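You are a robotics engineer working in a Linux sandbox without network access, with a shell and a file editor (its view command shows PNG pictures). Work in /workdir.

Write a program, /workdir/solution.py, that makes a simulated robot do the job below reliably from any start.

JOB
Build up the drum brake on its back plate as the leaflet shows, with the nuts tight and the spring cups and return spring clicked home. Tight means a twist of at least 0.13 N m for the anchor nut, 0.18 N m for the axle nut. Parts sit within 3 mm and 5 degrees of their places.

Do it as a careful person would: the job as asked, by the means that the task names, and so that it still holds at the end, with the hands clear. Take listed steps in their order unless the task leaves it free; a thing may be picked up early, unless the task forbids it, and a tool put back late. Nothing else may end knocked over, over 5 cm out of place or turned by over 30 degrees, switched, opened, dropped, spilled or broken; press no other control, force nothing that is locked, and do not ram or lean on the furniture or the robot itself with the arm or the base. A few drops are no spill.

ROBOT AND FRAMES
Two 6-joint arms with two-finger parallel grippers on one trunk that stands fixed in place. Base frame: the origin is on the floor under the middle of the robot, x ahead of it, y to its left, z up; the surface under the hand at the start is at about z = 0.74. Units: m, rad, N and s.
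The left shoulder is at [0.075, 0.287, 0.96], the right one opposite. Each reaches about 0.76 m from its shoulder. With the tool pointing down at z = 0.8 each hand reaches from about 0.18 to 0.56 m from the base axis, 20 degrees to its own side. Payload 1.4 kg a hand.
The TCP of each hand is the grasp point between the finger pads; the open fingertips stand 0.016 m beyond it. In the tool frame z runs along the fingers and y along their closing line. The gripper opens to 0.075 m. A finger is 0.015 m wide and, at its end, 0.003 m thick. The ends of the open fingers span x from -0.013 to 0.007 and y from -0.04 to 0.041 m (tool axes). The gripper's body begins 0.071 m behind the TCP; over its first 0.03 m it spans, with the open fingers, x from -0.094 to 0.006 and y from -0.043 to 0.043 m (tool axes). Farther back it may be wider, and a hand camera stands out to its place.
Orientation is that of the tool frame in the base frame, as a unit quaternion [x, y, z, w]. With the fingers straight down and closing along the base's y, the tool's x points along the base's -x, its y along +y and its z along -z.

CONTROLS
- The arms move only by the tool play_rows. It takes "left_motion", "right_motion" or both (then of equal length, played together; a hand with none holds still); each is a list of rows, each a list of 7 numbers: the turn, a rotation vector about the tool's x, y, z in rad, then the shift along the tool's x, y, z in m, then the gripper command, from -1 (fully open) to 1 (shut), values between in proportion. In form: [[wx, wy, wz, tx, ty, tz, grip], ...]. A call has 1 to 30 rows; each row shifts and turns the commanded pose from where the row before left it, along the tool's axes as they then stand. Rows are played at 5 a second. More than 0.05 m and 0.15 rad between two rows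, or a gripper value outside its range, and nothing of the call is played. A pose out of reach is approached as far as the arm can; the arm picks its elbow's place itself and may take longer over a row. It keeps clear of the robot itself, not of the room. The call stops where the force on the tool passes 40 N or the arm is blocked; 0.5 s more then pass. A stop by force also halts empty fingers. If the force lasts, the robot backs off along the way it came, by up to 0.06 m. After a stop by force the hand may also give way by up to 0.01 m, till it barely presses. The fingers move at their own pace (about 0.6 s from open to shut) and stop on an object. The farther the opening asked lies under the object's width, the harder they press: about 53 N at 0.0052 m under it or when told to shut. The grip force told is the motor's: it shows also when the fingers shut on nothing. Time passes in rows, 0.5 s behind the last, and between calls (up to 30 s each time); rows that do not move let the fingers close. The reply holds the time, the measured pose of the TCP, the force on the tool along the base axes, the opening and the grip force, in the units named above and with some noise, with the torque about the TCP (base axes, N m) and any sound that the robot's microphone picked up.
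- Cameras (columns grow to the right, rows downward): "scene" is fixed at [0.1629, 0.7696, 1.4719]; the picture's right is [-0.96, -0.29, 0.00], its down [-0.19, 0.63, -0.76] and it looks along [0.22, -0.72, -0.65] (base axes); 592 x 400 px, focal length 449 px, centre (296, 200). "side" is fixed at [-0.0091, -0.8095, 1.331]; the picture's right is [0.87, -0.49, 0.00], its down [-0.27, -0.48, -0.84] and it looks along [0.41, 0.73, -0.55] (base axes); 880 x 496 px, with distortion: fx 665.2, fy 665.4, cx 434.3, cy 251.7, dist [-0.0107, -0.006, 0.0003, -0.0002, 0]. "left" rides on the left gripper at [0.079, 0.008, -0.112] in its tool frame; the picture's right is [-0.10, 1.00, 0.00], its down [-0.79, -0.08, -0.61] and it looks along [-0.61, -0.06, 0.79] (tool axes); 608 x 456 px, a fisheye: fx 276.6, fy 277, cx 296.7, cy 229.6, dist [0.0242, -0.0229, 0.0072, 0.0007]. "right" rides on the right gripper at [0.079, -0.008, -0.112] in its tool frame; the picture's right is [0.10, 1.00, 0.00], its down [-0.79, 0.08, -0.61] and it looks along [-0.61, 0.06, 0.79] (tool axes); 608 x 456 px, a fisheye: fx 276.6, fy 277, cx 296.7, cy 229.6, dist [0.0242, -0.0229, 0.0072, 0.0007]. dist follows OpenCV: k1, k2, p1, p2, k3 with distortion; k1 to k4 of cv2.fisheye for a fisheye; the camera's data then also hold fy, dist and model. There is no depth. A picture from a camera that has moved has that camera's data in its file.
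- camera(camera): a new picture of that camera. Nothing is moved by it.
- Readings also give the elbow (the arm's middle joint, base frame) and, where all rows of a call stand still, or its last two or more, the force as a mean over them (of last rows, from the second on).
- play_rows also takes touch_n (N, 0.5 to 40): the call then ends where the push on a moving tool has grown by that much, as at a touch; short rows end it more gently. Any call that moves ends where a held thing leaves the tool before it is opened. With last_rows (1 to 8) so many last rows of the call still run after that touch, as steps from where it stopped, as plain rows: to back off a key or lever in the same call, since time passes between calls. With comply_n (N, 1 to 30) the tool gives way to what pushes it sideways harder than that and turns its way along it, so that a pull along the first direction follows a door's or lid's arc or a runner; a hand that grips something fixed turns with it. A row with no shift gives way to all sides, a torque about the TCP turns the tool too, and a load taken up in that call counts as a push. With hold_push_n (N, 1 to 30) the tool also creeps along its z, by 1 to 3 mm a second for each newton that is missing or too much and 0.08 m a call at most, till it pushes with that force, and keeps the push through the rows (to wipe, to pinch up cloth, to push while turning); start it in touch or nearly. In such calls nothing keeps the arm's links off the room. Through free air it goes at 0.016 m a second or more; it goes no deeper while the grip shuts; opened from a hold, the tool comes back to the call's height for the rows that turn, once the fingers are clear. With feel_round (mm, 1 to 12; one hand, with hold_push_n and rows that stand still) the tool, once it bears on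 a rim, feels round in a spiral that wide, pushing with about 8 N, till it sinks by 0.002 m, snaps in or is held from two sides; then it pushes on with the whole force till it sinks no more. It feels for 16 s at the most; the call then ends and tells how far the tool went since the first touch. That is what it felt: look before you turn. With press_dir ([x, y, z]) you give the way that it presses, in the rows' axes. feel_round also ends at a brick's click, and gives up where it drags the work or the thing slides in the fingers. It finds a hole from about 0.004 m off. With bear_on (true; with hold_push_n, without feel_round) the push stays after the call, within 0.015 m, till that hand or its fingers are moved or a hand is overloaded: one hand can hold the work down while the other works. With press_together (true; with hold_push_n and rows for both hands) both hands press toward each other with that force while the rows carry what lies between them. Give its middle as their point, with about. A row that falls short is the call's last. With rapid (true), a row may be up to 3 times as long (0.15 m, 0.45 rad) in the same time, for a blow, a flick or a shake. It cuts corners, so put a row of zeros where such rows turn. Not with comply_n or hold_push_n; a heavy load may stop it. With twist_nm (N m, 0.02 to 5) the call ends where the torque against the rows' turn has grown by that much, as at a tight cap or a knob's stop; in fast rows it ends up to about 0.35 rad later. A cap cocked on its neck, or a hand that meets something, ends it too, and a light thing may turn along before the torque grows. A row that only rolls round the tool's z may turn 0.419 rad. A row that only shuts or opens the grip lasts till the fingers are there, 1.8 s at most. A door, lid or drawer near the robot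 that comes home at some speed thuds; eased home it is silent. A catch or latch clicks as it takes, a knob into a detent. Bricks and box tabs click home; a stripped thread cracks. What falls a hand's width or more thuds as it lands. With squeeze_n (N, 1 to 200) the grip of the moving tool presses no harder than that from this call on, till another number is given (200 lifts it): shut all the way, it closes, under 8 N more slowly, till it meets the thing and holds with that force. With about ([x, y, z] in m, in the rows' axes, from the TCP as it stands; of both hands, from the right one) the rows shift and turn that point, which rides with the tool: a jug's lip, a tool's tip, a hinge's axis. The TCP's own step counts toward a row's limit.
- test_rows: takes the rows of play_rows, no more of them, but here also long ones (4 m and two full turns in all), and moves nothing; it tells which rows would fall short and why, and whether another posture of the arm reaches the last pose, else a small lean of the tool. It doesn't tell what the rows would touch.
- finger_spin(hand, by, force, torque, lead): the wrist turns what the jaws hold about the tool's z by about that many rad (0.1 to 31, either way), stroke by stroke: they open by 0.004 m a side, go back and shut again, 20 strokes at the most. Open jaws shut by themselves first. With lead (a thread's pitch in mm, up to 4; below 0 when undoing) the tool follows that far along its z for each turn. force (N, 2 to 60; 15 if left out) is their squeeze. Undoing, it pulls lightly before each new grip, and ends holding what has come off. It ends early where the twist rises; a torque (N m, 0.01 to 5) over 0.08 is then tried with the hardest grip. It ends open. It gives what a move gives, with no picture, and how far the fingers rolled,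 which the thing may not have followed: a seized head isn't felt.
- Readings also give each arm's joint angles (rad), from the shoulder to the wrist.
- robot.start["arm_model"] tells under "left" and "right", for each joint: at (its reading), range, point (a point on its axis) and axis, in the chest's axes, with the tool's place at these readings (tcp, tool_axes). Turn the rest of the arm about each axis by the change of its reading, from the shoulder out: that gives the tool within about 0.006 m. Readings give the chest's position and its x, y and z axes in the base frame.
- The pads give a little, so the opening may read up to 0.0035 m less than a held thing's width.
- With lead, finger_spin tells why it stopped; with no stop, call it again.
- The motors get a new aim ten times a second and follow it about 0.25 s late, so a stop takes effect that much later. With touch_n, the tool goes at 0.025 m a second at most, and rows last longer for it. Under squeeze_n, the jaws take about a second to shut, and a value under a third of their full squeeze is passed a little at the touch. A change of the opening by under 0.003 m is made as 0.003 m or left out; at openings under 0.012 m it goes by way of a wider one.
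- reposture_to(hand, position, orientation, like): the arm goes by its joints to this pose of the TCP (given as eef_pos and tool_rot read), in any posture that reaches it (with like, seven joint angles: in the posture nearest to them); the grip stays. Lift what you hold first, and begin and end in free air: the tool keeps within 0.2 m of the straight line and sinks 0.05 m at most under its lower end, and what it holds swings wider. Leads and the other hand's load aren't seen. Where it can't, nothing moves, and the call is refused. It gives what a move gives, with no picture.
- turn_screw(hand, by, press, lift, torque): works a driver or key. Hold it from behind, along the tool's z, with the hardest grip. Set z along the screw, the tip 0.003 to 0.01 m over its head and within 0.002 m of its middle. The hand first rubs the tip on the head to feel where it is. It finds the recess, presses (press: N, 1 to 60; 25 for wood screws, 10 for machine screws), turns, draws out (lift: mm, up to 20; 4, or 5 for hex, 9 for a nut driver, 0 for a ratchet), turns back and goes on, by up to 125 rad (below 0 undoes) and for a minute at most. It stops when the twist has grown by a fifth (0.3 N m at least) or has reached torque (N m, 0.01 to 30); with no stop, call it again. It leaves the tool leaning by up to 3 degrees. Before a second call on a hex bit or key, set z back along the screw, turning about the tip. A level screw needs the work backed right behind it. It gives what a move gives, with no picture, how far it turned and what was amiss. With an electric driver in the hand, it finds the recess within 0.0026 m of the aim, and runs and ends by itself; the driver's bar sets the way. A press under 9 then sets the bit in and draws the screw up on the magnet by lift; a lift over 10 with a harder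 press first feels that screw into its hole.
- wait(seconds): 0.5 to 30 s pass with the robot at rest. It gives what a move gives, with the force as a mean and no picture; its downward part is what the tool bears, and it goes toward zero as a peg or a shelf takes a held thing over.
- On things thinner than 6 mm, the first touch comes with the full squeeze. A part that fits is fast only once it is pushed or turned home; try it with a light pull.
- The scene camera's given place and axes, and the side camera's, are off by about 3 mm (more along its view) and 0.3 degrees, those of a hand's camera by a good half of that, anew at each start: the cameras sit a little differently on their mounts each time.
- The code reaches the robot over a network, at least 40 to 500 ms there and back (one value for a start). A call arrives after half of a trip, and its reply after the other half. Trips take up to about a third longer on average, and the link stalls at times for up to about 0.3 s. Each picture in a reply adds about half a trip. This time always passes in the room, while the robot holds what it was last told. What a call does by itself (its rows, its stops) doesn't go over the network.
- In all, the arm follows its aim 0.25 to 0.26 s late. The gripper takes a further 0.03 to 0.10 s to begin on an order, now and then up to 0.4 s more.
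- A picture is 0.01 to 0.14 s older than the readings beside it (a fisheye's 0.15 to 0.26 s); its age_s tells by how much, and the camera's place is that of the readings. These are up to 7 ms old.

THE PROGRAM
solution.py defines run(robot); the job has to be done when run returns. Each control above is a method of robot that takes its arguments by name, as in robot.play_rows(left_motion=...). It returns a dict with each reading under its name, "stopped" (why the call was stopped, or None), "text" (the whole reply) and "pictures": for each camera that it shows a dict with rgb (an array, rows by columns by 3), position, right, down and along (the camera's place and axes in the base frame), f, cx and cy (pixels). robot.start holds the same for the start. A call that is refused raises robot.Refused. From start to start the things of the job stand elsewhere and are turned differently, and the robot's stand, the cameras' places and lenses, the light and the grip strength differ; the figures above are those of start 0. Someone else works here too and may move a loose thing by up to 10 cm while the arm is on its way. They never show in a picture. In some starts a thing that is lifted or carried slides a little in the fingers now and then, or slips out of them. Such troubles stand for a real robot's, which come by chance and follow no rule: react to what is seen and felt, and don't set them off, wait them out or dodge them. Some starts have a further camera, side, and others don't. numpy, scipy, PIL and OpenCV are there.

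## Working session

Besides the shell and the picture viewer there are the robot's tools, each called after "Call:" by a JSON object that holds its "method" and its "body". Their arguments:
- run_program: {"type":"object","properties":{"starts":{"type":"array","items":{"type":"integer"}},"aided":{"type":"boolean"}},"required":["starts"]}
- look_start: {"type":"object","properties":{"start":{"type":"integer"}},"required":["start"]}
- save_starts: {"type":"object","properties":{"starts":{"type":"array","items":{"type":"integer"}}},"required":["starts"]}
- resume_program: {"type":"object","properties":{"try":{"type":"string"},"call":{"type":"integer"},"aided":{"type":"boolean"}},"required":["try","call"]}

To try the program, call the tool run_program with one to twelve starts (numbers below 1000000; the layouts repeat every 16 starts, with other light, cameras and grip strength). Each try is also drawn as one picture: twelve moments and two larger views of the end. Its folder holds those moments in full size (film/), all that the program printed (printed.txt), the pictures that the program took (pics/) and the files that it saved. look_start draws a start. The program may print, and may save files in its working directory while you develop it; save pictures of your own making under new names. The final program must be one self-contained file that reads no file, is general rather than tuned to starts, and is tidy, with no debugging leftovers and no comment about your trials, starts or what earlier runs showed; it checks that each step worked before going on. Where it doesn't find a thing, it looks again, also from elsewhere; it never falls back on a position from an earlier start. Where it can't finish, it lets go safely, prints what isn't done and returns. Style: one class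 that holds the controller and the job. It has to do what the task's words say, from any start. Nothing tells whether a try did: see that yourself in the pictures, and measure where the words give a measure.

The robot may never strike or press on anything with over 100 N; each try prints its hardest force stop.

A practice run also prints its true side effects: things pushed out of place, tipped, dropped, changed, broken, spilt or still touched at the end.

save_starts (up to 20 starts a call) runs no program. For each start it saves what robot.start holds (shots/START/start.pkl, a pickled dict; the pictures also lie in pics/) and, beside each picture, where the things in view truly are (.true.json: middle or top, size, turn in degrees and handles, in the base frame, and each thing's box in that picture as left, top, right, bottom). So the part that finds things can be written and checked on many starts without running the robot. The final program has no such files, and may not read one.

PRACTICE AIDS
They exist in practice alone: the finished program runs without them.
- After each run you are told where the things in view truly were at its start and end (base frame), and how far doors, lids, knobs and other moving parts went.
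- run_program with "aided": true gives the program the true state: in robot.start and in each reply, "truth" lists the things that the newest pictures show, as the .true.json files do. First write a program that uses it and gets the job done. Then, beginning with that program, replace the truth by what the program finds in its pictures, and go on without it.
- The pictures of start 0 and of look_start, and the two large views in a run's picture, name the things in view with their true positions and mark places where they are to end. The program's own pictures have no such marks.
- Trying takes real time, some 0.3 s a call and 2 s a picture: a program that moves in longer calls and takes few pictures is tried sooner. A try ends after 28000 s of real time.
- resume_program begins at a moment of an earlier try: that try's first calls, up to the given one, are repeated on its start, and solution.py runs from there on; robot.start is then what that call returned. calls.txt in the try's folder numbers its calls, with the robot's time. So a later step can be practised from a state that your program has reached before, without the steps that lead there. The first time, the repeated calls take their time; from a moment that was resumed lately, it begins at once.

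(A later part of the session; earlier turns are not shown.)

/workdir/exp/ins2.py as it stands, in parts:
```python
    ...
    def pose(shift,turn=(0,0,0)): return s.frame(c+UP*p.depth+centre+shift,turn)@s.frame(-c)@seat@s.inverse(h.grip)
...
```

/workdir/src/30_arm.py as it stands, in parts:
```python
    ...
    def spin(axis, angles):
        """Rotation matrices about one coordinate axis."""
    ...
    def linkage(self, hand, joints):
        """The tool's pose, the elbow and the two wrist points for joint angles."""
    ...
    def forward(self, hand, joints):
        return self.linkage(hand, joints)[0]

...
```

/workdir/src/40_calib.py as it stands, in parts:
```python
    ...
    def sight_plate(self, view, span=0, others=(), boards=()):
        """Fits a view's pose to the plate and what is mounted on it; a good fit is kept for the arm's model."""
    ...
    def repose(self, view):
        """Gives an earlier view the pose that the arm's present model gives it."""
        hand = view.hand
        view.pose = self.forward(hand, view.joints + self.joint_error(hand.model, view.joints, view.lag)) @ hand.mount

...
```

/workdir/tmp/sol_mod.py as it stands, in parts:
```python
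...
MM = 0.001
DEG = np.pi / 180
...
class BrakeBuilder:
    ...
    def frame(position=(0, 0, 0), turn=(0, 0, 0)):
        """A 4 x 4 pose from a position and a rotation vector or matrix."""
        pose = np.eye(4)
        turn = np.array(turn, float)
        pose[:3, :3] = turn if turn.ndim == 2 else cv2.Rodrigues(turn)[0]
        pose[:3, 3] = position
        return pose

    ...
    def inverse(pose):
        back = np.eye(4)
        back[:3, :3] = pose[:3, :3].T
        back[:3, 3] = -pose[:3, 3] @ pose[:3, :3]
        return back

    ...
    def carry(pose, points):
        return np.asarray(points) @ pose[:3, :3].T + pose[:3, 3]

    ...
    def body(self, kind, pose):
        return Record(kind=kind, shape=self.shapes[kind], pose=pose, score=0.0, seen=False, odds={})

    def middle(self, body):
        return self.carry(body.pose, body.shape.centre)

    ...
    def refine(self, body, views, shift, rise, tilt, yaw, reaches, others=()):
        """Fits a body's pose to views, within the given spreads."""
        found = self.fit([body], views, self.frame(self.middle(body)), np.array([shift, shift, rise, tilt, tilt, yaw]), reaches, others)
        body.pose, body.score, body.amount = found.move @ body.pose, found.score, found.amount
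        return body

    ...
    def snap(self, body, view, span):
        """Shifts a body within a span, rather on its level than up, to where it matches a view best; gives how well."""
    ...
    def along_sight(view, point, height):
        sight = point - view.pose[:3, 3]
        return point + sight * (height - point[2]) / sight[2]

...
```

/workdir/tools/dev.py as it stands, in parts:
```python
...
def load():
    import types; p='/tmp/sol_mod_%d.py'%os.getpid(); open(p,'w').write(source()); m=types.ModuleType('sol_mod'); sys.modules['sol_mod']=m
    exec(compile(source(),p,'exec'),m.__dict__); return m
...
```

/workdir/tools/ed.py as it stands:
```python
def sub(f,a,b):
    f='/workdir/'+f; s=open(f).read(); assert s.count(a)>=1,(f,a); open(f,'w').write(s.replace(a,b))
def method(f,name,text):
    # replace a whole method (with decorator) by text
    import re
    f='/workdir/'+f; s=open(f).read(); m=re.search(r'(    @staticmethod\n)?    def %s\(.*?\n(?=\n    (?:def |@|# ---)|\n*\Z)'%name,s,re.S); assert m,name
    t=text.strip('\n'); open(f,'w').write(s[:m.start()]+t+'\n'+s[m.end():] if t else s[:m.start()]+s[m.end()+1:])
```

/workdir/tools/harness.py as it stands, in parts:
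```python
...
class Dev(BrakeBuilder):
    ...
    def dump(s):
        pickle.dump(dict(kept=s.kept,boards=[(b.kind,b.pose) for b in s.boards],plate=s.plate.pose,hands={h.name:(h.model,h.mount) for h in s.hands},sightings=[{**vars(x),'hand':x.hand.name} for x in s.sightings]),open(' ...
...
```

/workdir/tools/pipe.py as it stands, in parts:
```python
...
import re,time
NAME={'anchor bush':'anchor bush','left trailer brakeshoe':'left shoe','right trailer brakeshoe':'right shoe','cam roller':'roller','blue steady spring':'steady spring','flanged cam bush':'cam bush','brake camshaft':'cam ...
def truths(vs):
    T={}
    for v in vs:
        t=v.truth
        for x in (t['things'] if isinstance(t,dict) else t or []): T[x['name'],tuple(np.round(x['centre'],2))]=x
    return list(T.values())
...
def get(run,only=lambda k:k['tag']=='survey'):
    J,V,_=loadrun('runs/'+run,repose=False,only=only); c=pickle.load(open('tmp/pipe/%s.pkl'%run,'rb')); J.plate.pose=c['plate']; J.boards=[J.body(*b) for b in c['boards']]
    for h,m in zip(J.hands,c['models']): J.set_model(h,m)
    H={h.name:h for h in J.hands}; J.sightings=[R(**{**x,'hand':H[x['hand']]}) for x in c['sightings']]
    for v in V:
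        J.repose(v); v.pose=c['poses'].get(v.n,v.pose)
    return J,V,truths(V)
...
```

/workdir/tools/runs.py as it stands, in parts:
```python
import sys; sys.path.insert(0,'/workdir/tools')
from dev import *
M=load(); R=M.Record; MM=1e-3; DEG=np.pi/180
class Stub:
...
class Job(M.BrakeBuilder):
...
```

```bash
cd /workdir && cat > tmp/t56.py <<'EOF'
# collect bearing measurements of true things
import sys; sys.path.insert(0,'/workdir/tools')
from pipe import *
for run in sys.argv[1:]:
    J,V,T=get(run,only=lambda k:True); out=[]; SG=[]
    for v in V:
        J.repose(v)
        s=J.sight_plate(v,5)
        if s and s.score>.3: SG.append({**vars(s),'hand':v.hand.name,'tag':v.tag})
        for t in truths([v]):
            k=NAME[t['name']]
            if k in('anchor bush','roller','washer','hub') and t.get('tilt',0)==0 and np.linalg.norm(t['centre']-v.pose[:3,3])<.33:
                b=J.body(k,J.frame(t['centre']-J.shapes[k].centre)); b.pose[2,3]=.74 if b.pose[2,3]<.746 else .752 if b.pose[2,3]<.756 else .76; c=J.middle(b)
                J.snap(b,v,.007); b.pose[:3,3]+=J.along_sight(v,J.middle(b),c[2])-J.middle(b); J.refine(b,[v],3*MM,.01*MM,0,0,(3,2,1.2,.8))
                if b.score>.3: out.append((v.hand.name,v.joints,v.lag,c,J.carry(J.inverse(v.pose),J.middle(b)),v.tag,k))
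        v.fields=None
    l=max([t['centre'] for t in T if t['name']=='blue steady spring'],key=lambda c:c[1])
    pickle.dump((out,SG,np.array([l[0]-.025,l[1]-.2,.79]),{h.name:h.mount for h in J.hands}),open('tmp/bear_%s.pkl'%run[-2:],'wb')); print(run,len(out),len(SG))
EOF
(python tmp/t56.py 017_start{32,33,34,35,36,37} & python tmp/t56.py 017_start{39,40,41,44,45,46}; wait) | tr '\n' ' '
cat > tmp/t57.py <<'EOF'
import sys; sys.path.insert(0,'/workdir/tools')
from runs import *
from scipy.optimize import least_squares
from scipy.spatial.transform import Rotation as Rot
J=Job(Stub())
def grav(h,q):
    T,e,p,r=J.linkage(h,q); g=T[:,:3,3]+T[:,:3,:3]@[-.035,0,-.11]; out=J.spin(2,h.side*q[:,0])[:,:,0]; ax=h.shoulder+out*.02
    d=lambda a,b:((a-b)*out).sum(1)
    t4=.8*d(g,p)+.3*d(r,p); t3=t4+1.4*d(p,e)+.25*d(p,e); t2=t3+2.3*d(e,ax)+.3*d(e,ax)
    dq=np.zeros(6); dq[4]=1e-4; t5=-.8*((J.forward(h,q+dq)-T)[:,2]@[-.035,0,-.11,1])/1e-4; dq=np.zeros(6); dq[5]=1e-4; t6=-.8*((J.forward(h,q+dq)-T)[:,2]@[-.035,0,-.11,1])/1e-4
    return 9.81*np.c_[0*t2,t2,t3,t4,t5,t6]
def fit(D,h,variant,use=lambda tag,kind:True):
    B,SG,P,mount=D; B=[b for b in B if b[0]==h.name]; S=[s for s in SG if s['hand']==h.name]; n=len(S)
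    q=np.array([s['joints'] for s in S]+[b[1] for b in B]); lag=np.array([s['lag'] for s in S]+[b[2] for b in B]); C=J.frame(P)@np.array([s['camera'] for s in S]); W=np.array([s['whiten'] for s in S])
    c=np.array([b[3] for b in B]); m=np.array([b[4] for b in B]); G=grav(h,q); w=np.array([use(s['tag'],'plate') for s in S]+[use(b[5],b[6]) for b in B],float)
    def res(x,raw=False):
        off=x[:6]*np.array([.7,.5,1.2,5,3,4])*DEG; qt=q+off+(-.17+x[6:12]*.1)*DEG*lag
        if 'lin' in variant: qt=qt+(np.array([0,.8,-.5,0,0,0])+x[12:18]*[.2,.5,.5,.4,.4,.2])*DEG*(q-M.JOINT_MIDDLE)
        if 'lin3' in variant: qt=qt+x[12:18]*1.5*DEG*(q-M.JOINT_MIDDLE)
        if 'grav' in variant: qt=qt+G*x[18:24]*np.array([.2,.2,.3,.5,.5,.5])*DEG
        if 'sign' in variant: qt=qt+np.tanh(G/.1)*x[36:42]*.2*DEG
        if 'sin' in variant: qt=qt+(np.sin(q)*x[42:48]+np.cos(q)*x[48:54])*.5*DEG
        T=J.forward(h,qt); T[:,:3,3]+=x[24:27]*.002+[-.002,0,0]-(J.forward(h,M.JOINT_HOME+off)-J.forward(h,M.JOINT_HOME))[:3,3]
        cam=T@mount[h.name]
        if 'cam' in variant: cam=cam@J.frame(x[27:30]*.0015,x[30:33]*.2*DEG)
        if 'tilt' in variant: cam=J.frame(h.shoulder,x[33:36]*.5*DEG)@J.frame(-h.shoulder)@cam
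        g=np.linalg.inv(C)@cam[:n]; g=np.c_[g[:,:3,3],Rot.from_matrix(g[:,:3,:3]).as_rotvec()]; a=np.einsum('nij,nj->ni',W,g)
        l=np.einsum('nji,nj->ni',cam[n:,:3,:3],c-cam[n:,:3,3]); u=m/np.linalg.norm(m,axis=1,keepdims=True); e=(l-u*(l*u).sum(1,keepdims=True))/MM
        if raw: return a,e
        return np.r_[(a*w[:n,None]).ravel(),(e*w[n:,None]).ravel()/.7,x]
    r=least_squares(res,np.zeros(54),loss='soft_l1',f_scale=2,max_nfev=8); a,e=res(r.x,True)
    return np.median((a**2).sum(1)),np.sqrt(np.mean(np.minimum((e**2).sum(1),25))),2*r.cost,r.x
if __name__=='__main__':
  VS=[v.split('+') for v in sys.argv[1].split()]
  for s in sys.argv[2:]:
    D=pickle.load(open('tmp/bear_%s.pkl'%s,'rb'))
    for h in J.hands: print(s,h.name[0],' | '.join('%s %.0f %.1f %.0f'%('+'.join(v),*fit(D,h,v)[:3]) for v in VS),flush=True)
EOF
V="none lin lin3 grav grav+cam grav+sign grav+tilt grav+lin3 grav+sin"; (python tmp/t57.py "$V" 32 33 35 37 > tmp/a.txt & python tmp/t57.py "$V" 40 44 45 46 > tmp/b.txt; wait); cat tmp/a.txt tmp/b.txt
```

```text
017_start32 51 37 017_start33 64 43 017_start34 43 39 017_start35 64 39 017_start36 70 40 017_start37 49 41 017_start39 48 38 017_start40 61 51 017_start41 40 38 017_start44 50 39 017_start45 41 48 017_start46 54 36 32 l none 7 1.3 198 | lin 6 0.8 162 | lin3 6 0.9 163 | grav 6 0.9 160 | grav+cam 5 0.8 115 | grav+sign 7 0.8 156 | grav+tilt 3 0.5 74 | grav+lin3 7 0.9 163 | grav+sin 7 0.8 155
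32 r none 15 1.4 517 | lin 10 1.0 418 | lin3 10 1.0 414 | grav 12 1.0 412 | grav+cam 9 0.9 347 | grav+sign 12 1.0 403 | grav+tilt 2 0.6 148 | grav+lin3 10 0.9 399 | grav+sin 11 0.8 378
33 l none 13 1.8 380 | lin 8 1.1 277 | lin3 8 1.1 273 | grav 8 1.3 287 | grav+cam 7 1.2 232 | grav+sign 8 1.3 281 | grav+tilt 3 0.7 132 | grav+lin3 8 1.1 266 | grav+sin 8 1.1 263
33 r none 13 1.4 457 | lin 12 0.9 320 | lin3 12 0.9 314 | grav 12 0.9 331 | grav+cam 11 0.7 255 | grav+sign 14 0.9 318 | grav+tilt 3 0.6 129 | grav+lin3 12 0.9 308 | grav+sin 12 0.9 301
35 l none 22 2.1 536 | lin 14 1.5 430 | lin3 15 1.5 424 | grav 15 1.8 457 | grav+cam 18 1.5 409 | grav+sign 14 1.8 451 | grav+tilt 5 1.0 155 | grav+lin3 14 1.4 415 | grav+sin 13 1.3 396
35 r none 9 1.3 298 | lin 6 0.9 207 | lin3 6 0.9 205 | grav 5 0.9 202 | grav+cam 4 0.9 166 | grav+sign 5 0.9 198 | grav+tilt 4 0.8 124 | grav+lin3 5 0.9 196 | grav+sin 5 0.9 190
37 l none 23 1.9 598 | lin 25 1.9 567 | lin3 22 1.8 532 | grav 24 2.0 571 | grav+cam 22 1.9 535 | grav+sign 24 2.0 566 | grav+tilt 12 1.5 336 | grav+lin3 22 1.7 526 | grav+sin 25 1.7 522
37 r none 28 1.8 548 | lin 25 1.0 403 | lin3 22 1.0 395 | grav 24 1.1 440 | grav+cam 14 1.0 360 | grav+sign 23 1.1 431 | grav+tilt 4 0.5 113 | grav+lin3 23 1.0 389 | grav+sin 25 1.0 383
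40 l none 11 1.3 341 | lin 9 0.8 261 | lin3 10 0.8 251 | grav 9 1.1 296 | grav+cam 7 0.8 209 | grav+sign 9 1.1 286 | grav+tilt 3 1.0 139 | grav+lin3 10 0.8 250 | grav+sin 10 0.8 250
40 r none 31 2.5 1241 | lin 22 1.8 923 | lin3 18 1.6 790 | grav 29 2.3 1187 | grav+cam 26 2.2 1089 | grav+sign 28 2.2 1155 | grav+tilt 24 2.0 1048 | grav+lin3 12 1.3 635 | grav+sin 14 1.6 758
44 l none 12 2.0 330 | lin 11 1.6 284 | lin3 11 1.6 276 | grav 10 1.7 277 | grav+cam 8 1.2 216 | grav+sign 10 1.8 265 | grav+tilt 4 0.8 122 | grav+lin3 9 1.5 262 | grav+sin 10 1.4 259
44 r none 28 1.6 532 | lin 18 0.9 372 | lin3 18 0.9 368 | grav 17 1.0 375 | grav+cam 15 0.9 303 | grav+sign 17 1.0 372 | grav+tilt 3 0.6 99 | grav+lin3 16 0.9 354 | grav+sin 16 0.8 324
45 l none 16 2.3 430 | lin 13 1.5 386 | lin3 15 1.5 382 | grav 15 2.0 401 | grav+cam 9 1.5 336 | grav+sign 18 2.0 394 | grav+tilt 4 0.8 134 | grav+lin3 16 1.5 370 | grav+sin 13 1.3 343
45 r none 22 1.6 603 | lin 15 1.1 464 | lin3 15 1.1 461 | grav 17 1.2 477 | grav+cam 16 1.0 401 | grav+sign 16 1.2 471 | grav+tilt 4 0.9 176 | grav+lin3 15 1.1 455 | grav+sin 14 1.1 437
46 l none 17 2.0 397 | lin 11 1.4 280 | lin3 12 1.4 261 | grav 13 1.8 348 | grav+cam 12 1.6 286 | grav+sign 13 1.8 346 | grav+tilt 6 1.0 155 | grav+lin3 11 1.4 260 | grav+sin 11 1.3 262
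46 r none 11 1.3 359 | lin 9 0.9 259 | lin3 10 1.0 266 | grav 11 1.3 329 | grav+cam 9 1.0 253 | grav+sign 11 1.3 323 | grav+tilt 5 1.0 180 | grav+lin3 9 0.9 250 | grav+sin 9 1.0 252
```

```bash
cd /workdir && cat > tmp/t58.py <<'EOF'
import sys; sys.path.insert(0,'/workdir/tmp')
from t57 import *
for s in sys.argv[1:]:
    D=pickle.load(open('tmp/bear_%s.pkl'%s,'rb'))
    for h in J.hands:
        o=' | '.join('%s %.0f'%(v,fit(D,h,v.split('+'))[2]) for v in 'tilt tilt+grav tilt+grav+cam tilt+lin3 tilt+sin'.split()); a,b,c,x=fit(D,h,['tilt','lin3','cam'])
        print(s,h.name[0],o,'|| %.0f tilt'%c,(x[33:35]*.5).round(2),'off',(x[:6]*[.7,.5,1.2,5,3,4]).round(1),'lin',(x[12:18]*1.5).round(1),'sh',(x[24:27]*2).round(1),'cam',(x[27:30]*1.5).round(1),flush=True)
EOF
(python tmp/t58.py 32 33 34 35 37 > tmp/a.txt & python tmp/t58.py 40 44 45 46 > tmp/b.txt; wait); cat tmp/a.txt tmp/b.txt | tr -s ' '
```

```text
32 l tilt 105 | tilt+grav 74 | tilt+grav+cam 55 | tilt+lin3 87 | tilt+sin 81 || 65 tilt [ 0.16 -0.47] off [-0.5 0.2 -0. -1.9 -1.8 4.3] lin [ 0. 0.3 -0.1 -0.3 0.1 0. ] sh [ 1.1 -0.8 -0.5] cam [-0. -0.5 -1. ]
32 r tilt 218 | tilt+grav 148 | tilt+grav+cam 120 | tilt+lin3 158 | tilt+sin 154 || 129 tilt [-0.16 -1.05] off [ 0. 0.4 0.7 0.9 -0.1 -1.2] lin [ 0. 0.2 -0.1 -0.2 -0.5 -0. ] sh [ 0.6 0.1 -6.5] cam [-0.4 0.1 -1.5]
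33 l tilt 195 | tilt+grav 132 | tilt+grav+cam 99 | tilt+lin3 148 | tilt+sin 148 || 122 tilt [ 0.25 -0.51] off [-0.8 0.2 0.5 1.6 -3.2 1.4] lin [-0. 0.2 -0.2 -0.5 0.2 0. ] sh [ 1. -0.9 -0.3] cam [ 0.2 -0.6 -0.8]
33 r tilt 221 | tilt+grav 129 | tilt+grav+cam 92 | tilt+lin3 122 | tilt+sin 118 || 100 tilt [-0.03 -0.88] off [-0.3 0. 0.9 1.6 -0.5 0.2] lin [ 0.1 0.3 -0.3 -0.4 -0.6 0. ] sh [ 0.5 0.8 -3.8] cam [ 0.2 -0.6 -0.2]
34 l tilt 143 | tilt+grav 110 | tilt+grav+cam 82 | tilt+lin3 110 | tilt+sin 104 || 80 tilt [-0.12 -0.27] off [ 0.3 -0.1 0.4 -2.2 1.8 -4.1] lin [ 0.1 0.3 -0. -0.3 -0.2 0.1] sh [ 0.5 0.4 -4.2] cam [ 0.4 0.2 -1.5]
34 r tilt 138 | tilt+grav 89 | tilt+grav+cam 68 | tilt+lin3 77 | tilt+sin 78 || 65 tilt [ 0.09 -0.02] off [ 0.4 -0.5 0.1 1. 1.7 2.7] lin [-0. 0.3 -0.1 -0.3 -0.7 -0. ] sh [ 0.6 -0.4 -1.3] cam [ 0.1 0.6 -1. ]
35 l tilt 209 | tilt+grav 155 | tilt+grav+cam 127 | tilt+lin3 143 | tilt+sin 127 || 125 tilt [ 0.22 -1.17] off [-0. 0.8 0.5 4. -0.7 -1. ] lin [-0. 0.1 -0.3 -0.4 -1. 0. ] sh [ 0.1 0.1 -5.1] cam [-0. -0.6 -0.6]
35 r tilt 214 | tilt+grav 124 | tilt+grav+cam 113 | tilt+lin3 128 | tilt+sin 131 || 119 tilt [-0.16 -0.37] off [-0.1 -0.1 -0.1 1.9 -0.1 2.5] lin [ 0. 0.4 -0.2 -0.4 0. -0. ] sh [ 0.9 0.3 -1. ] cam [ 0.3 -0.5 -0.5]
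37 l tilt 415 | tilt+grav 336 | tilt+grav+cam 310 | tilt+lin3 278 | tilt+sin 203 || 256 tilt [ 0.52 -0.56] off [-0. -0. 0.2 1.2 -0.6 6.9] lin [-0.1 0.6 0. -0.5 0.1 0.1] sh [ 1. -0.4 -0.4] cam [-0.2 -0.3 -0.4]
37 r tilt 209 | tilt+grav 113 | tilt+grav+cam 92 | tilt+lin3 123 | tilt+sin 113 || 101 tilt [ 0.07 -1.61] off [ 0.3 0.9 0.9 -2.1 1.1 3.2] lin [-0. 0.3 -0.2 -0.5 -1.1 0. ] sh [-0.1 -0.3 -8.8] cam [ 0.1 -0.9 -0.2]
40 l tilt 174 | tilt+grav 139 | tilt+grav+cam 95 | tilt+lin3 129 | tilt+sin 117 || 90 tilt [-0.16 -0.98] off [ 0.2 1. -0.1 1.7 0.3 -2.4] lin [-0.1 -0.1 -0.2 -0.3 -0.5 -0.1] sh [ 1.1 0.4 -5.4] cam [-0. -0.3 -1.4]
40 r tilt 1106 | tilt+grav 1048 | tilt+grav+cam 974 | tilt+lin3 677 | tilt+sin 783 || 629 tilt [-0.02 -0.29] off [-0. -0. 0.7 9.8 -2.4 -1.7] lin [-0.4 -0.4 -1. -0.6 0. 0.1] sh [-0.7 -0.6 1. ] cam [ 0.1 -0.1 -1. ]
44 l tilt 161 | tilt+grav 122 | tilt+grav+cam 82 | tilt+lin3 125 | tilt+sin 114 || 83 tilt [-0.13 -1.07] off [ 0.5 0.9 0.4 1.2 1.6 -3. ] lin [ 0.1 0.1 -0.1 -0.4 -0.4 -0.1] sh [ 0.4 0.8 -6.3] cam [ 0.2 -0.9 -1.1]
44 r tilt 217 | tilt+grav 99 | tilt+grav+cam 75 | tilt+lin3 113 | tilt+sin 103 || 91 tilt [-0.16 -1.08] off [-0.1 0.6 0.3 -1.5 -0.8 0.3] lin [-0. 0.3 -0.1 -0.4 -0.3 -0. ] sh [ 0.6 0.3 -6.2] cam [-0.3 -0.1 -1.6]
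45 l tilt 185 | tilt+grav 134 | tilt+grav+cam 113 | tilt+lin3 137 | tilt+sin 130 || 117 tilt [ 0.42 -0.8 ] off [-0.3 0.3 -0.3 -3. -1.8 1.9] lin [-0.2 0.1 -0.2 -0.3 -0.4 -0.1] sh [ 0. -0.3 -2.6] cam [ 0.1 -0.4 -1.1]
45 r tilt 258 | tilt+grav 176 | tilt+grav+cam 154 | tilt+lin3 175 | tilt+sin 167 || 157 tilt [-0.13 -1.32] off [-0.1 0.7 0.9 -2.1 0.1 -4.4] lin [ 0. 0.3 -0.2 -0.4 -0.1 -0. ] sh [ 0.4 0.1 -8.4] cam [ 0. -0. -1.1]
46 l tilt 221 | tilt+grav 155 | tilt+grav+cam 122 | tilt+lin3 113 | tilt+sin 112 || 86 tilt [ 0.3 -0.99] off [ 0.6 1. -0.8 4.3 1.8 -2.2] lin [-0.3 0. -0.3 -0.6 -0.5 -0.2] sh [-0.2 0.7 -6.2] cam [-0.1 -0.4 -1.4]
46 r tilt 280 | tilt+grav 180 | tilt+grav+cam 147 | tilt+lin3 201 | tilt+sin 158 || 144 tilt [-0.05 -0.52] off [ 0.1 -0.1 -0.1 -0.8 0.9 -0.9] lin [-0.1 0.4 -0.1 -0.4 0. 0.1] sh [ 0.1 -0.1 -2.5] cam [ 0. -1.3 -0.6]
```

```bash
cd /workdir && python - <<'EOF'
import sys; sys.path.insert(0,'tools')
from ed import *
sub('tmp/t57.py',"cam=J.frame(h.shoulder,x[33:36]*.5*DEG)@J.frame(-h.shoulder)@cam","H=J.forward(h,M.JOINT_HOME)[:3,3]; cam=J.frame(H,x[33:36]*2*DEG*[1,1,0])@J.frame(-H)@cam")
sub('tmp/t57.py',"[.7,.5,1.2,5,3,4]","[1.5,2,2,5,3,4]"); sub('tmp/t57.py',"x[24:27]*.002","x[24:27]*.004"); sub('tmp/t57.py',"max_nfev=8","max_nfev=14")
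sub('tmp/t58.py',"[.7,.5,1.2,5,3,4]","[1.5,2,2,5,3,4]"); sub('tmp/t58.py',"x[33:35]*.5","x[33:35]*2"); sub('tmp/t58.py',"x[24:27]*2","x[24:27]*4")
sub('tmp/t58.py',"['tilt','lin3','cam']","['tilt','grav','cam']"); sub('tmp/t58.py',"'lin',(x[12:18]*1.5).round(1)","'grav',(x[19:24]*[.2,.3,.5,.5,.5]).round(2),'bl',(x[6:12]*.1-.17).round(2)")
sub('tmp/t58.py',"tilt tilt+grav tilt+grav+cam tilt+lin3 tilt+sin","tilt+grav tilt+lin3 tilt+sin")
EOF
(python tmp/t58.py 32 33 34 35 37 > tmp/a.txt & python tmp/t58.py 40 44 45 46 > tmp/b.txt; wait); cat tmp/a.txt tmp/b.txt | tr -s ' ' | sed 's/tilt+//g'
```

```text
32 l grav 73 | lin3 80 | sin 80 || 46 tilt [ 0.06 -0.58] off [-0.5 0.2 0.2 -2.1 -1.7 4.3] grav [ 0.05 -0.07 0.39 0.1 0. ] bl [-0.18 -0.09 -0.05 -0.05 -0.11 -0.09] sh [ 1. -0.4 2.7] cam [ 0.1 -0.1 -1.6]
32 r grav 141 | lin3 147 | sin 144 || 113 tilt [-0.11 -1.1 ] off [ 0.1 0.1 0.8 0.7 -0.1 -1.2] grav [ 0.06 -0.03 0.32 0.44 0. ] bl [-0.16 -0.1 -0.03 -0.06 -0.15 -0.2 ] sh [1.2 0.1 1.3] cam [-0.3 -0. -1.5]
33 l grav 128 | lin3 128 | sin 128 || 96 tilt [ 0.22 -0.65] off [-1. 0.3 0.5 1.5 -3.3 1.4] grav [ 0.04 -0.05 0.47 0.05 0.02] bl [-0.21 -0.14 -0.05 -0.06 -0.14 -0.11] sh [1.3 0.2 3.1] cam [ 0.3 -0. -1.5]
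33 r grav 124 | lin3 112 | sin 112 || 88 tilt [ 0.01 -0.97] off [-0.2 -0.3 0.9 1.4 -0.4 0.2] grav [ 0.08 -0.04 0.48 0.68 -0. ] bl [-0.19 -0.14 -0.03 -0.05 -0.12 -0.1 ] sh [1.3 1.1 2.9] cam [ 0.2 0.1 -1. ]
34 l grav 107 | lin3 104 | sin 101 || 78 tilt [-0.17 -0.31] off [ 0.4 -0.1 0.5 -2.6 1.8 -4.1] grav [ 0.04 -0.05 0.33 0.2 -0.01] bl [-0.19 -0.07 -0.03 -0.05 -0.17 -0.08] sh [ 0.6 0.7 -1.9] cam [ 0.4 0.6 -1.8]
34 r grav 86 | lin3 76 | sin 77 || 64 tilt [0.07 0. ] off [ 0.5 -1.1 0.5 0.8 1.7 2.7] grav [ 0.07 -0.06 0.38 0.65 0. ] bl [-0.18 -0.13 -0.04 -0.06 -0.15 -0.14] sh [0.2 0. 0.9] cam [ 0.2 0.7 -1.3]
35 l grav 143 | lin3 130 | sin 121 || 120 tilt [ 0.18 -1.25] off [-0.1 0.6 0.5 3.9 -0.7 -1. ] grav [ 0.06 -0.06 0.37 0.39 -0. ] bl [-0.25 -0.17 -0.04 -0.08 -0.11 -0.12] sh [0.7 0.8 2.4] cam [-0. -0. -1.6]
35 r grav 123 | lin3 125 | sin 123 || 112 tilt [-0.14 -0.4 ] off [-0.1 -0.5 0.1 1.8 -0. 2.5] grav [ 0.08 -0.06 0.53 -0. 0. ] bl [-0.2 -0.1 -0.03 -0.03 -0.2 -0.18] sh [0.6 0.3 3.4] cam [ 0.2 -0.4 -0.6]
37 l grav 154 | lin3 150 | sin 148 || 128 tilt [ 0.28 -1.35] off [-0.1 0.3 0.7 0.8 -0.6 6.9] grav [ 0.09 -0.1 0.23 0.02 0. ] bl [-0.19 -0.12 0.02 -0.03 -0.17 -0.09] sh [-0.2 -1.1 4. ] cam [ 0.2 0.1 -1.3]
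37 r grav 102 | lin3 92 | sin 90 || 79 tilt [ 0.11 -1.66] off [ 0.4 0.4 1. -2.6 1.1 3.2] grav [0.09 0.01 0.19 0.66 0. ] bl [-0.18 -0.07 -0.05 -0.04 -0.13 -0.09] sh [2. 0.1 2.9] cam [ 0.1 0.4 -1.5]
40 l grav 127 | lin3 113 | sin 111 || 84 tilt [-0.25 -1.15] off [ 0.2 0.8 0.2 1.6 0.4 -2.4] grav [ 0.04 -0.02 0.23 0.37 0.02] bl [-0.19 -0.16 -0.06 -0.07 -0.14 -0.11] sh [1.4 0.8 0.5] cam [-0. 0.3 -1.8]
40 r grav 800 | lin3 573 | sin 524 || 728 tilt [-0.23 0.06] off [-0.2 -1.8 0.1 10.3 -2.4 -1.7] grav [ 0.14 0.13 0.51 -0.05 -0.06] bl [-0.2 -0.29 -0.06 -0.09 -0.16 -0.07] sh [ 2.8 -1. 10.2] cam [ 0.4 -1.3 -0.8]
44 l grav 106 | lin3 107 | sin 105 || 64 tilt [-0.23 -1.18] off [ 0.5 0.9 0.5 0.9 1.6 -3. ] grav [ 0.04 -0.01 0.37 0.26 0.01] bl [-0.25 -0.12 -0.03 -0.05 -0.13 -0.07] sh [1.6 1.2 0.9] cam [ 0.2 -0.5 -1.4]
44 r grav 93 | lin3 100 | sin 94 || 69 tilt [-0.09 -1.16] off [-0.1 0.2 0.5 -1.7 -0.8 0.3] grav [ 0.07 -0.02 0.37 0.39 0. ] bl [-0.16 -0.06 -0.02 -0.04 -0.12 -0.11] sh [1.5 0.2 2.5] cam [-0.2 -0.2 -1.5]
45 l grav 126 | lin3 122 | sin 111 || 102 tilt [ 0.24 -1.16] off [-0.3 0.1 -0. -3.1 -1.8 1.9] grav [ 0.07 -0.05 0.27 0.41 -0.01] bl [-0.17 -0.06 -0.06 -0.02 -0.13 -0.09] sh [-0.2 -0.1 2.5] cam [ 0.3 0.9 -1.8]
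45 r grav 148 | lin3 155 | sin 153 || 127 tilt [-0.1 -1.42] off [-0.1 0.2 1.2 -2.4 0.1 -4.4] grav [ 0.08 -0.06 0.45 -0.01 0.01] bl [-0.19 -0.08 -0.05 -0.05 -0.17 -0.18] sh [ 0.6 -0.2 1.4] cam [ 0. 0.2 -1.1]
46 l grav 136 | lin3 94 | sin 96 || 96 tilt [ 0.11 -1.3 ] off [ 0.6 0.3 0.3 4. 1.9 -2.2] grav [ 0.08 -0.1 0.35 0.14 0.03] bl [-0.25 -0.16 -0.07 -0.09 -0.14 -0.08] sh [-2.1 0.4 -1.3] cam [ 0. 1.1 -2.6]
46 r grav 117 | lin3 119 | sin 119 || 98 tilt [ 0.1 -1.04] off [ 0.2 -0.1 0.3 -1.3 1. -0.9] grav [ 0.07 -0.03 0.38 0.16 0.01] bl [-0.21 -0.08 -0.04 -0.07 -0.16 -0.08] sh [ 0.3 -0.2 1.7] cam [-0.1 -0.1 -1. ]
```

```bash
cd /workdir && python - <<'EOF'
import sys; sys.path.insert(0,'tools')
from ed import *
sub('tmp/t57.py',"        cam=T@mount[h.name]\n","""        if 'tool' in variant: T[:,:3,3]+=T[:,:3,:3]@(x[42:45]*.02)
        if 'yaw' in variant: T[:,:3,3]+=J.spin(2,h.side*qt[:,0])@(x[45:48]*.02)
        if 'wrist' in variant: T[:,:3,3]+=J.spin(2,h.side*qt[:,0])@J.spin(1,qt[:,1]+qt[:,2]+qt[:,3]-np.pi)@(x[48:51]*.02)
        if 'rot' in variant: T=T@J.frame(turn=x[51:54]*3*DEG)
        if 'wide' in variant: T[:,:3,3]+=x[36:39]*.03
        cam=T@mount[h.name]
""")
sub('tmp/t57.py',"    return np.median(","    global LAST; LAST=(q,a,e,n)\n    return np.median(")
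EOF
cat > tmp/t59.py <<'EOF'
import sys; sys.path.insert(0,'/workdir/tmp')
import t57; from t57 import *
D=pickle.load(open('tmp/bear_40.pkl','rb')); h=J.hands[1]
for v in ('tool','yaw','wrist','rot','wide'):
    a,b,c,x=fit(D,h,['tilt','grav','cam',v]); print(v,round(c),(x[:6]*[1.5,2,2,5,3,4]).round(1),(x[33:35]*2).round(2),(x[36:39]*30).round(1),(x[42:51]*20).round(1),(x[51:]*3).round(1))
EOF
python tmp/t59.py
```

```text
tool 727 [-0.2 -1.8  0.1 10.3 -2.4 -1.7] [-0.23  0.06] [ 0. -0.  0.] [1.6 0.3 0.3 0.  0.  0.  0.  0.  0. ] [0. 0. 0.]
yaw 539 [-0.   1.2 -2.2 10.4 -2.3 -1.5] [-0.31  0.25] [-0. -0.  0.] [  0.    0.    0.  -11.1  -1.6   4.7   0.    0.    0. ] [0. 0. 0.]
wrist 614 [-0.1 -0.2 -1.  10.4 -2.3 -1.6] [-0.19  0.17] [0. 0. 0.] [ 0.  -0.  -0.  -0.   0.   0.  -6.8 -1.1  0.8] [0. 0. 0.]
rot 725 [-0.2 -1.8  0.1 10.3 -2.3 -1.1] [-0.23  0.06] [-0.  0. -0.] [ 0. -0. -0. -0.  0.  0.  0. -0.  0.] [-0.2 -0.2 -0.6]
wide 722 [-0.2 -1.8  0.1 10.3 -2.4 -1.7] [-0.23  0.06] [ 3.  -1.  10.3] [0. 0. 0. 0. 0. 0. 0. 0. 0.] [0. 0. 0.]
```

```bash
cd /workdir && cat > tmp/t59.py <<'EOF'
import sys; sys.path.insert(0,'/workdir/tmp')
import t57; from t57 import *
D=pickle.load(open('tmp/bear_40.pkl','rb')); h=J.hands[1]
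a,b,c,x=fit(D,h,['tilt','grav','cam']); q,a,e,n=t57.LAST
S=[s for s in D[1] if s['hand']=='right']
for s,qq,aa in zip(S,q,a): print(s['tag'][:12],round(s['score'],2),(qq/DEG).round(),J.forward(h,qq)[:3,3].round(2),round((aa**2).sum()))
print(np.linalg.norm(e,axis=1).round(1))
EOF
python tmp/t59.py
```

```text
survey 0.41 [26. 35. 69. 41. 93.  4.] [ 0.54 -0.08  0.95] 10
survey 0.43 [ 5. 34. 70. 43. 87. -4.] [ 0.57 -0.25  0.95] 5
survey 0.43 [-19.  26.  79.  59.  88.  -4.] [ 0.45 -0.43  0.95] 12
survey 0.45 [  8.  24.  82.  61.  87. -12.] [ 0.45 -0.25  0.95] 9
survey 0.45 [32. 30. 73. 59. 92.  7.] [ 0.43 -0.07  0.95] 19
survey 0.48 [42. 18. 89. 68. 91. 17.] [ 0.3  -0.07  0.95] 13
survey 0.41 [-29.   8. 104.  66.  89. -18.] [ 0.3  -0.44  0.95] 20
survey 0.39 [ 32.  39.  60.  57. 108.  52.] [ 0.51 -0.05  0.95] 15
survey 0.43 [ 30.  19. 100.  11.  93.   2.] [ 0.5  -0.05  0.96] 24
survey 0.44 [30. 49. 44. 71. 92.  2.] [ 0.49 -0.06  0.94] 229
survey 0.38 [ 28.  39.  61.  57.  77. -48.] [ 0.5  -0.05  0.95] 13
inspect anch 0.32 [-42.  12. 139.   5.  79. -38.] [ 0.3  -0.51  0.8 ] 25
inspect hub 0.35 [-16.  17. 110.  34.  87. -32.] [ 0.41 -0.41  0.87] 9
inspect cam  0.39 [ 15.  20. 121.  21.  98.  35.] [ 0.4  -0.21  0.81] 10
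inspect wash 0.52 [ -2.  17. 121.  24.  98.  35.] [ 0.4  -0.31  0.83] 1
inspect anch 0.44 [ 17.  21. 114.  23. 101.  38.] [ 0.43 -0.19  0.84] 12
inspect wash 0.54 [  1.  26. 111.  25.  98.  36.] [ 0.45 -0.29  0.82] 6
inspect cup 0.33 [  2.  30. 104.  27.  87. -33.] [ 0.47 -0.3   0.82] 2
inspect axle 0.62 [ 13.  27. 107.  24.  84. -34.] [ 0.47 -0.21  0.83] 4
inspect axle 0.52 [  5.  32. 101.  29.  98.  37.] [ 0.48 -0.26  0.82] 9
inspect anch 0.34 [ -5.  46.  77.  38.  87. -34.] [ 0.55 -0.36  0.82] 20
inspect stea 0.37 [  8.  43.  80.  38.  87. -34.] [ 0.54 -0.24  0.83] 7
inspect cup 0.33 [ 17.  58.  55.  53.  90. -34.] [ 0.56 -0.17  0.82] 265
inspect cup 0.57 [ 8. 51. 68. 43. 98. 37.] [ 0.56 -0.22  0.82] 106
inspect stea 0.38 [  9.  49.  71.  37.  83. -35.] [ 0.57 -0.22  0.82] 44
inspect anch 0.36 [ -2.  56.  58.  47.  86. -34.] [ 0.59 -0.33  0.82] 177
inspect roll 0.39 [ 14.  46.  74.  34.  80. -36.] [ 0.57 -0.17  0.84] 32
inspect roll 0.4 [14. 45. 76. 29. 92.  2.] [ 0.58 -0.18  0.84] 35
inspect cup 0.42 [ 54.  40.  95.  35.  92. -39.] [0.33 0.02 0.79] 22
inspect cup 0.4 [ 33.  16. 131.  -5.  63. -40.] [ 0.36 -0.04  0.83] 18
inspect cup 0.39 [ 53.  21. 133. -11. 121.  45.] [ 0.34 -0.02  0.81] 15
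[0.5 0.1 1.8 1.9 1.1 2.4 2.6 0.9 1.8 1.1 1.4 0.7 0.8 1.8 1.7 0.6 1.2 1.7 1.2 0.5 1.3 1.3 1.  0.8 1.  0.6 0.3 0.5 0.5 0.6 0.8 1.  4.1 2.6 1.6 1.  1.2]
```

```bash
cd /workdir; ls; wc -l src/*
```

```text
exp
pics
runs
shots
solution.py
src
start0
tmp
tools
    15 src/00_head.py
   105 src/05_class.py
   170 src/10_geom.py
    59 src/15_shapes.py
   156 src/20_vision.py
   203 src/30_arm.py
   126 src/40_calib.py
   184 src/50_move.py
   290 src/60_find.py
   161 src/65_stock.py
   188 src/70_plan.py
   245 src/80_handle.py
    20 src/85_fasten.py
    56 src/90_job.py
  1978 total
```

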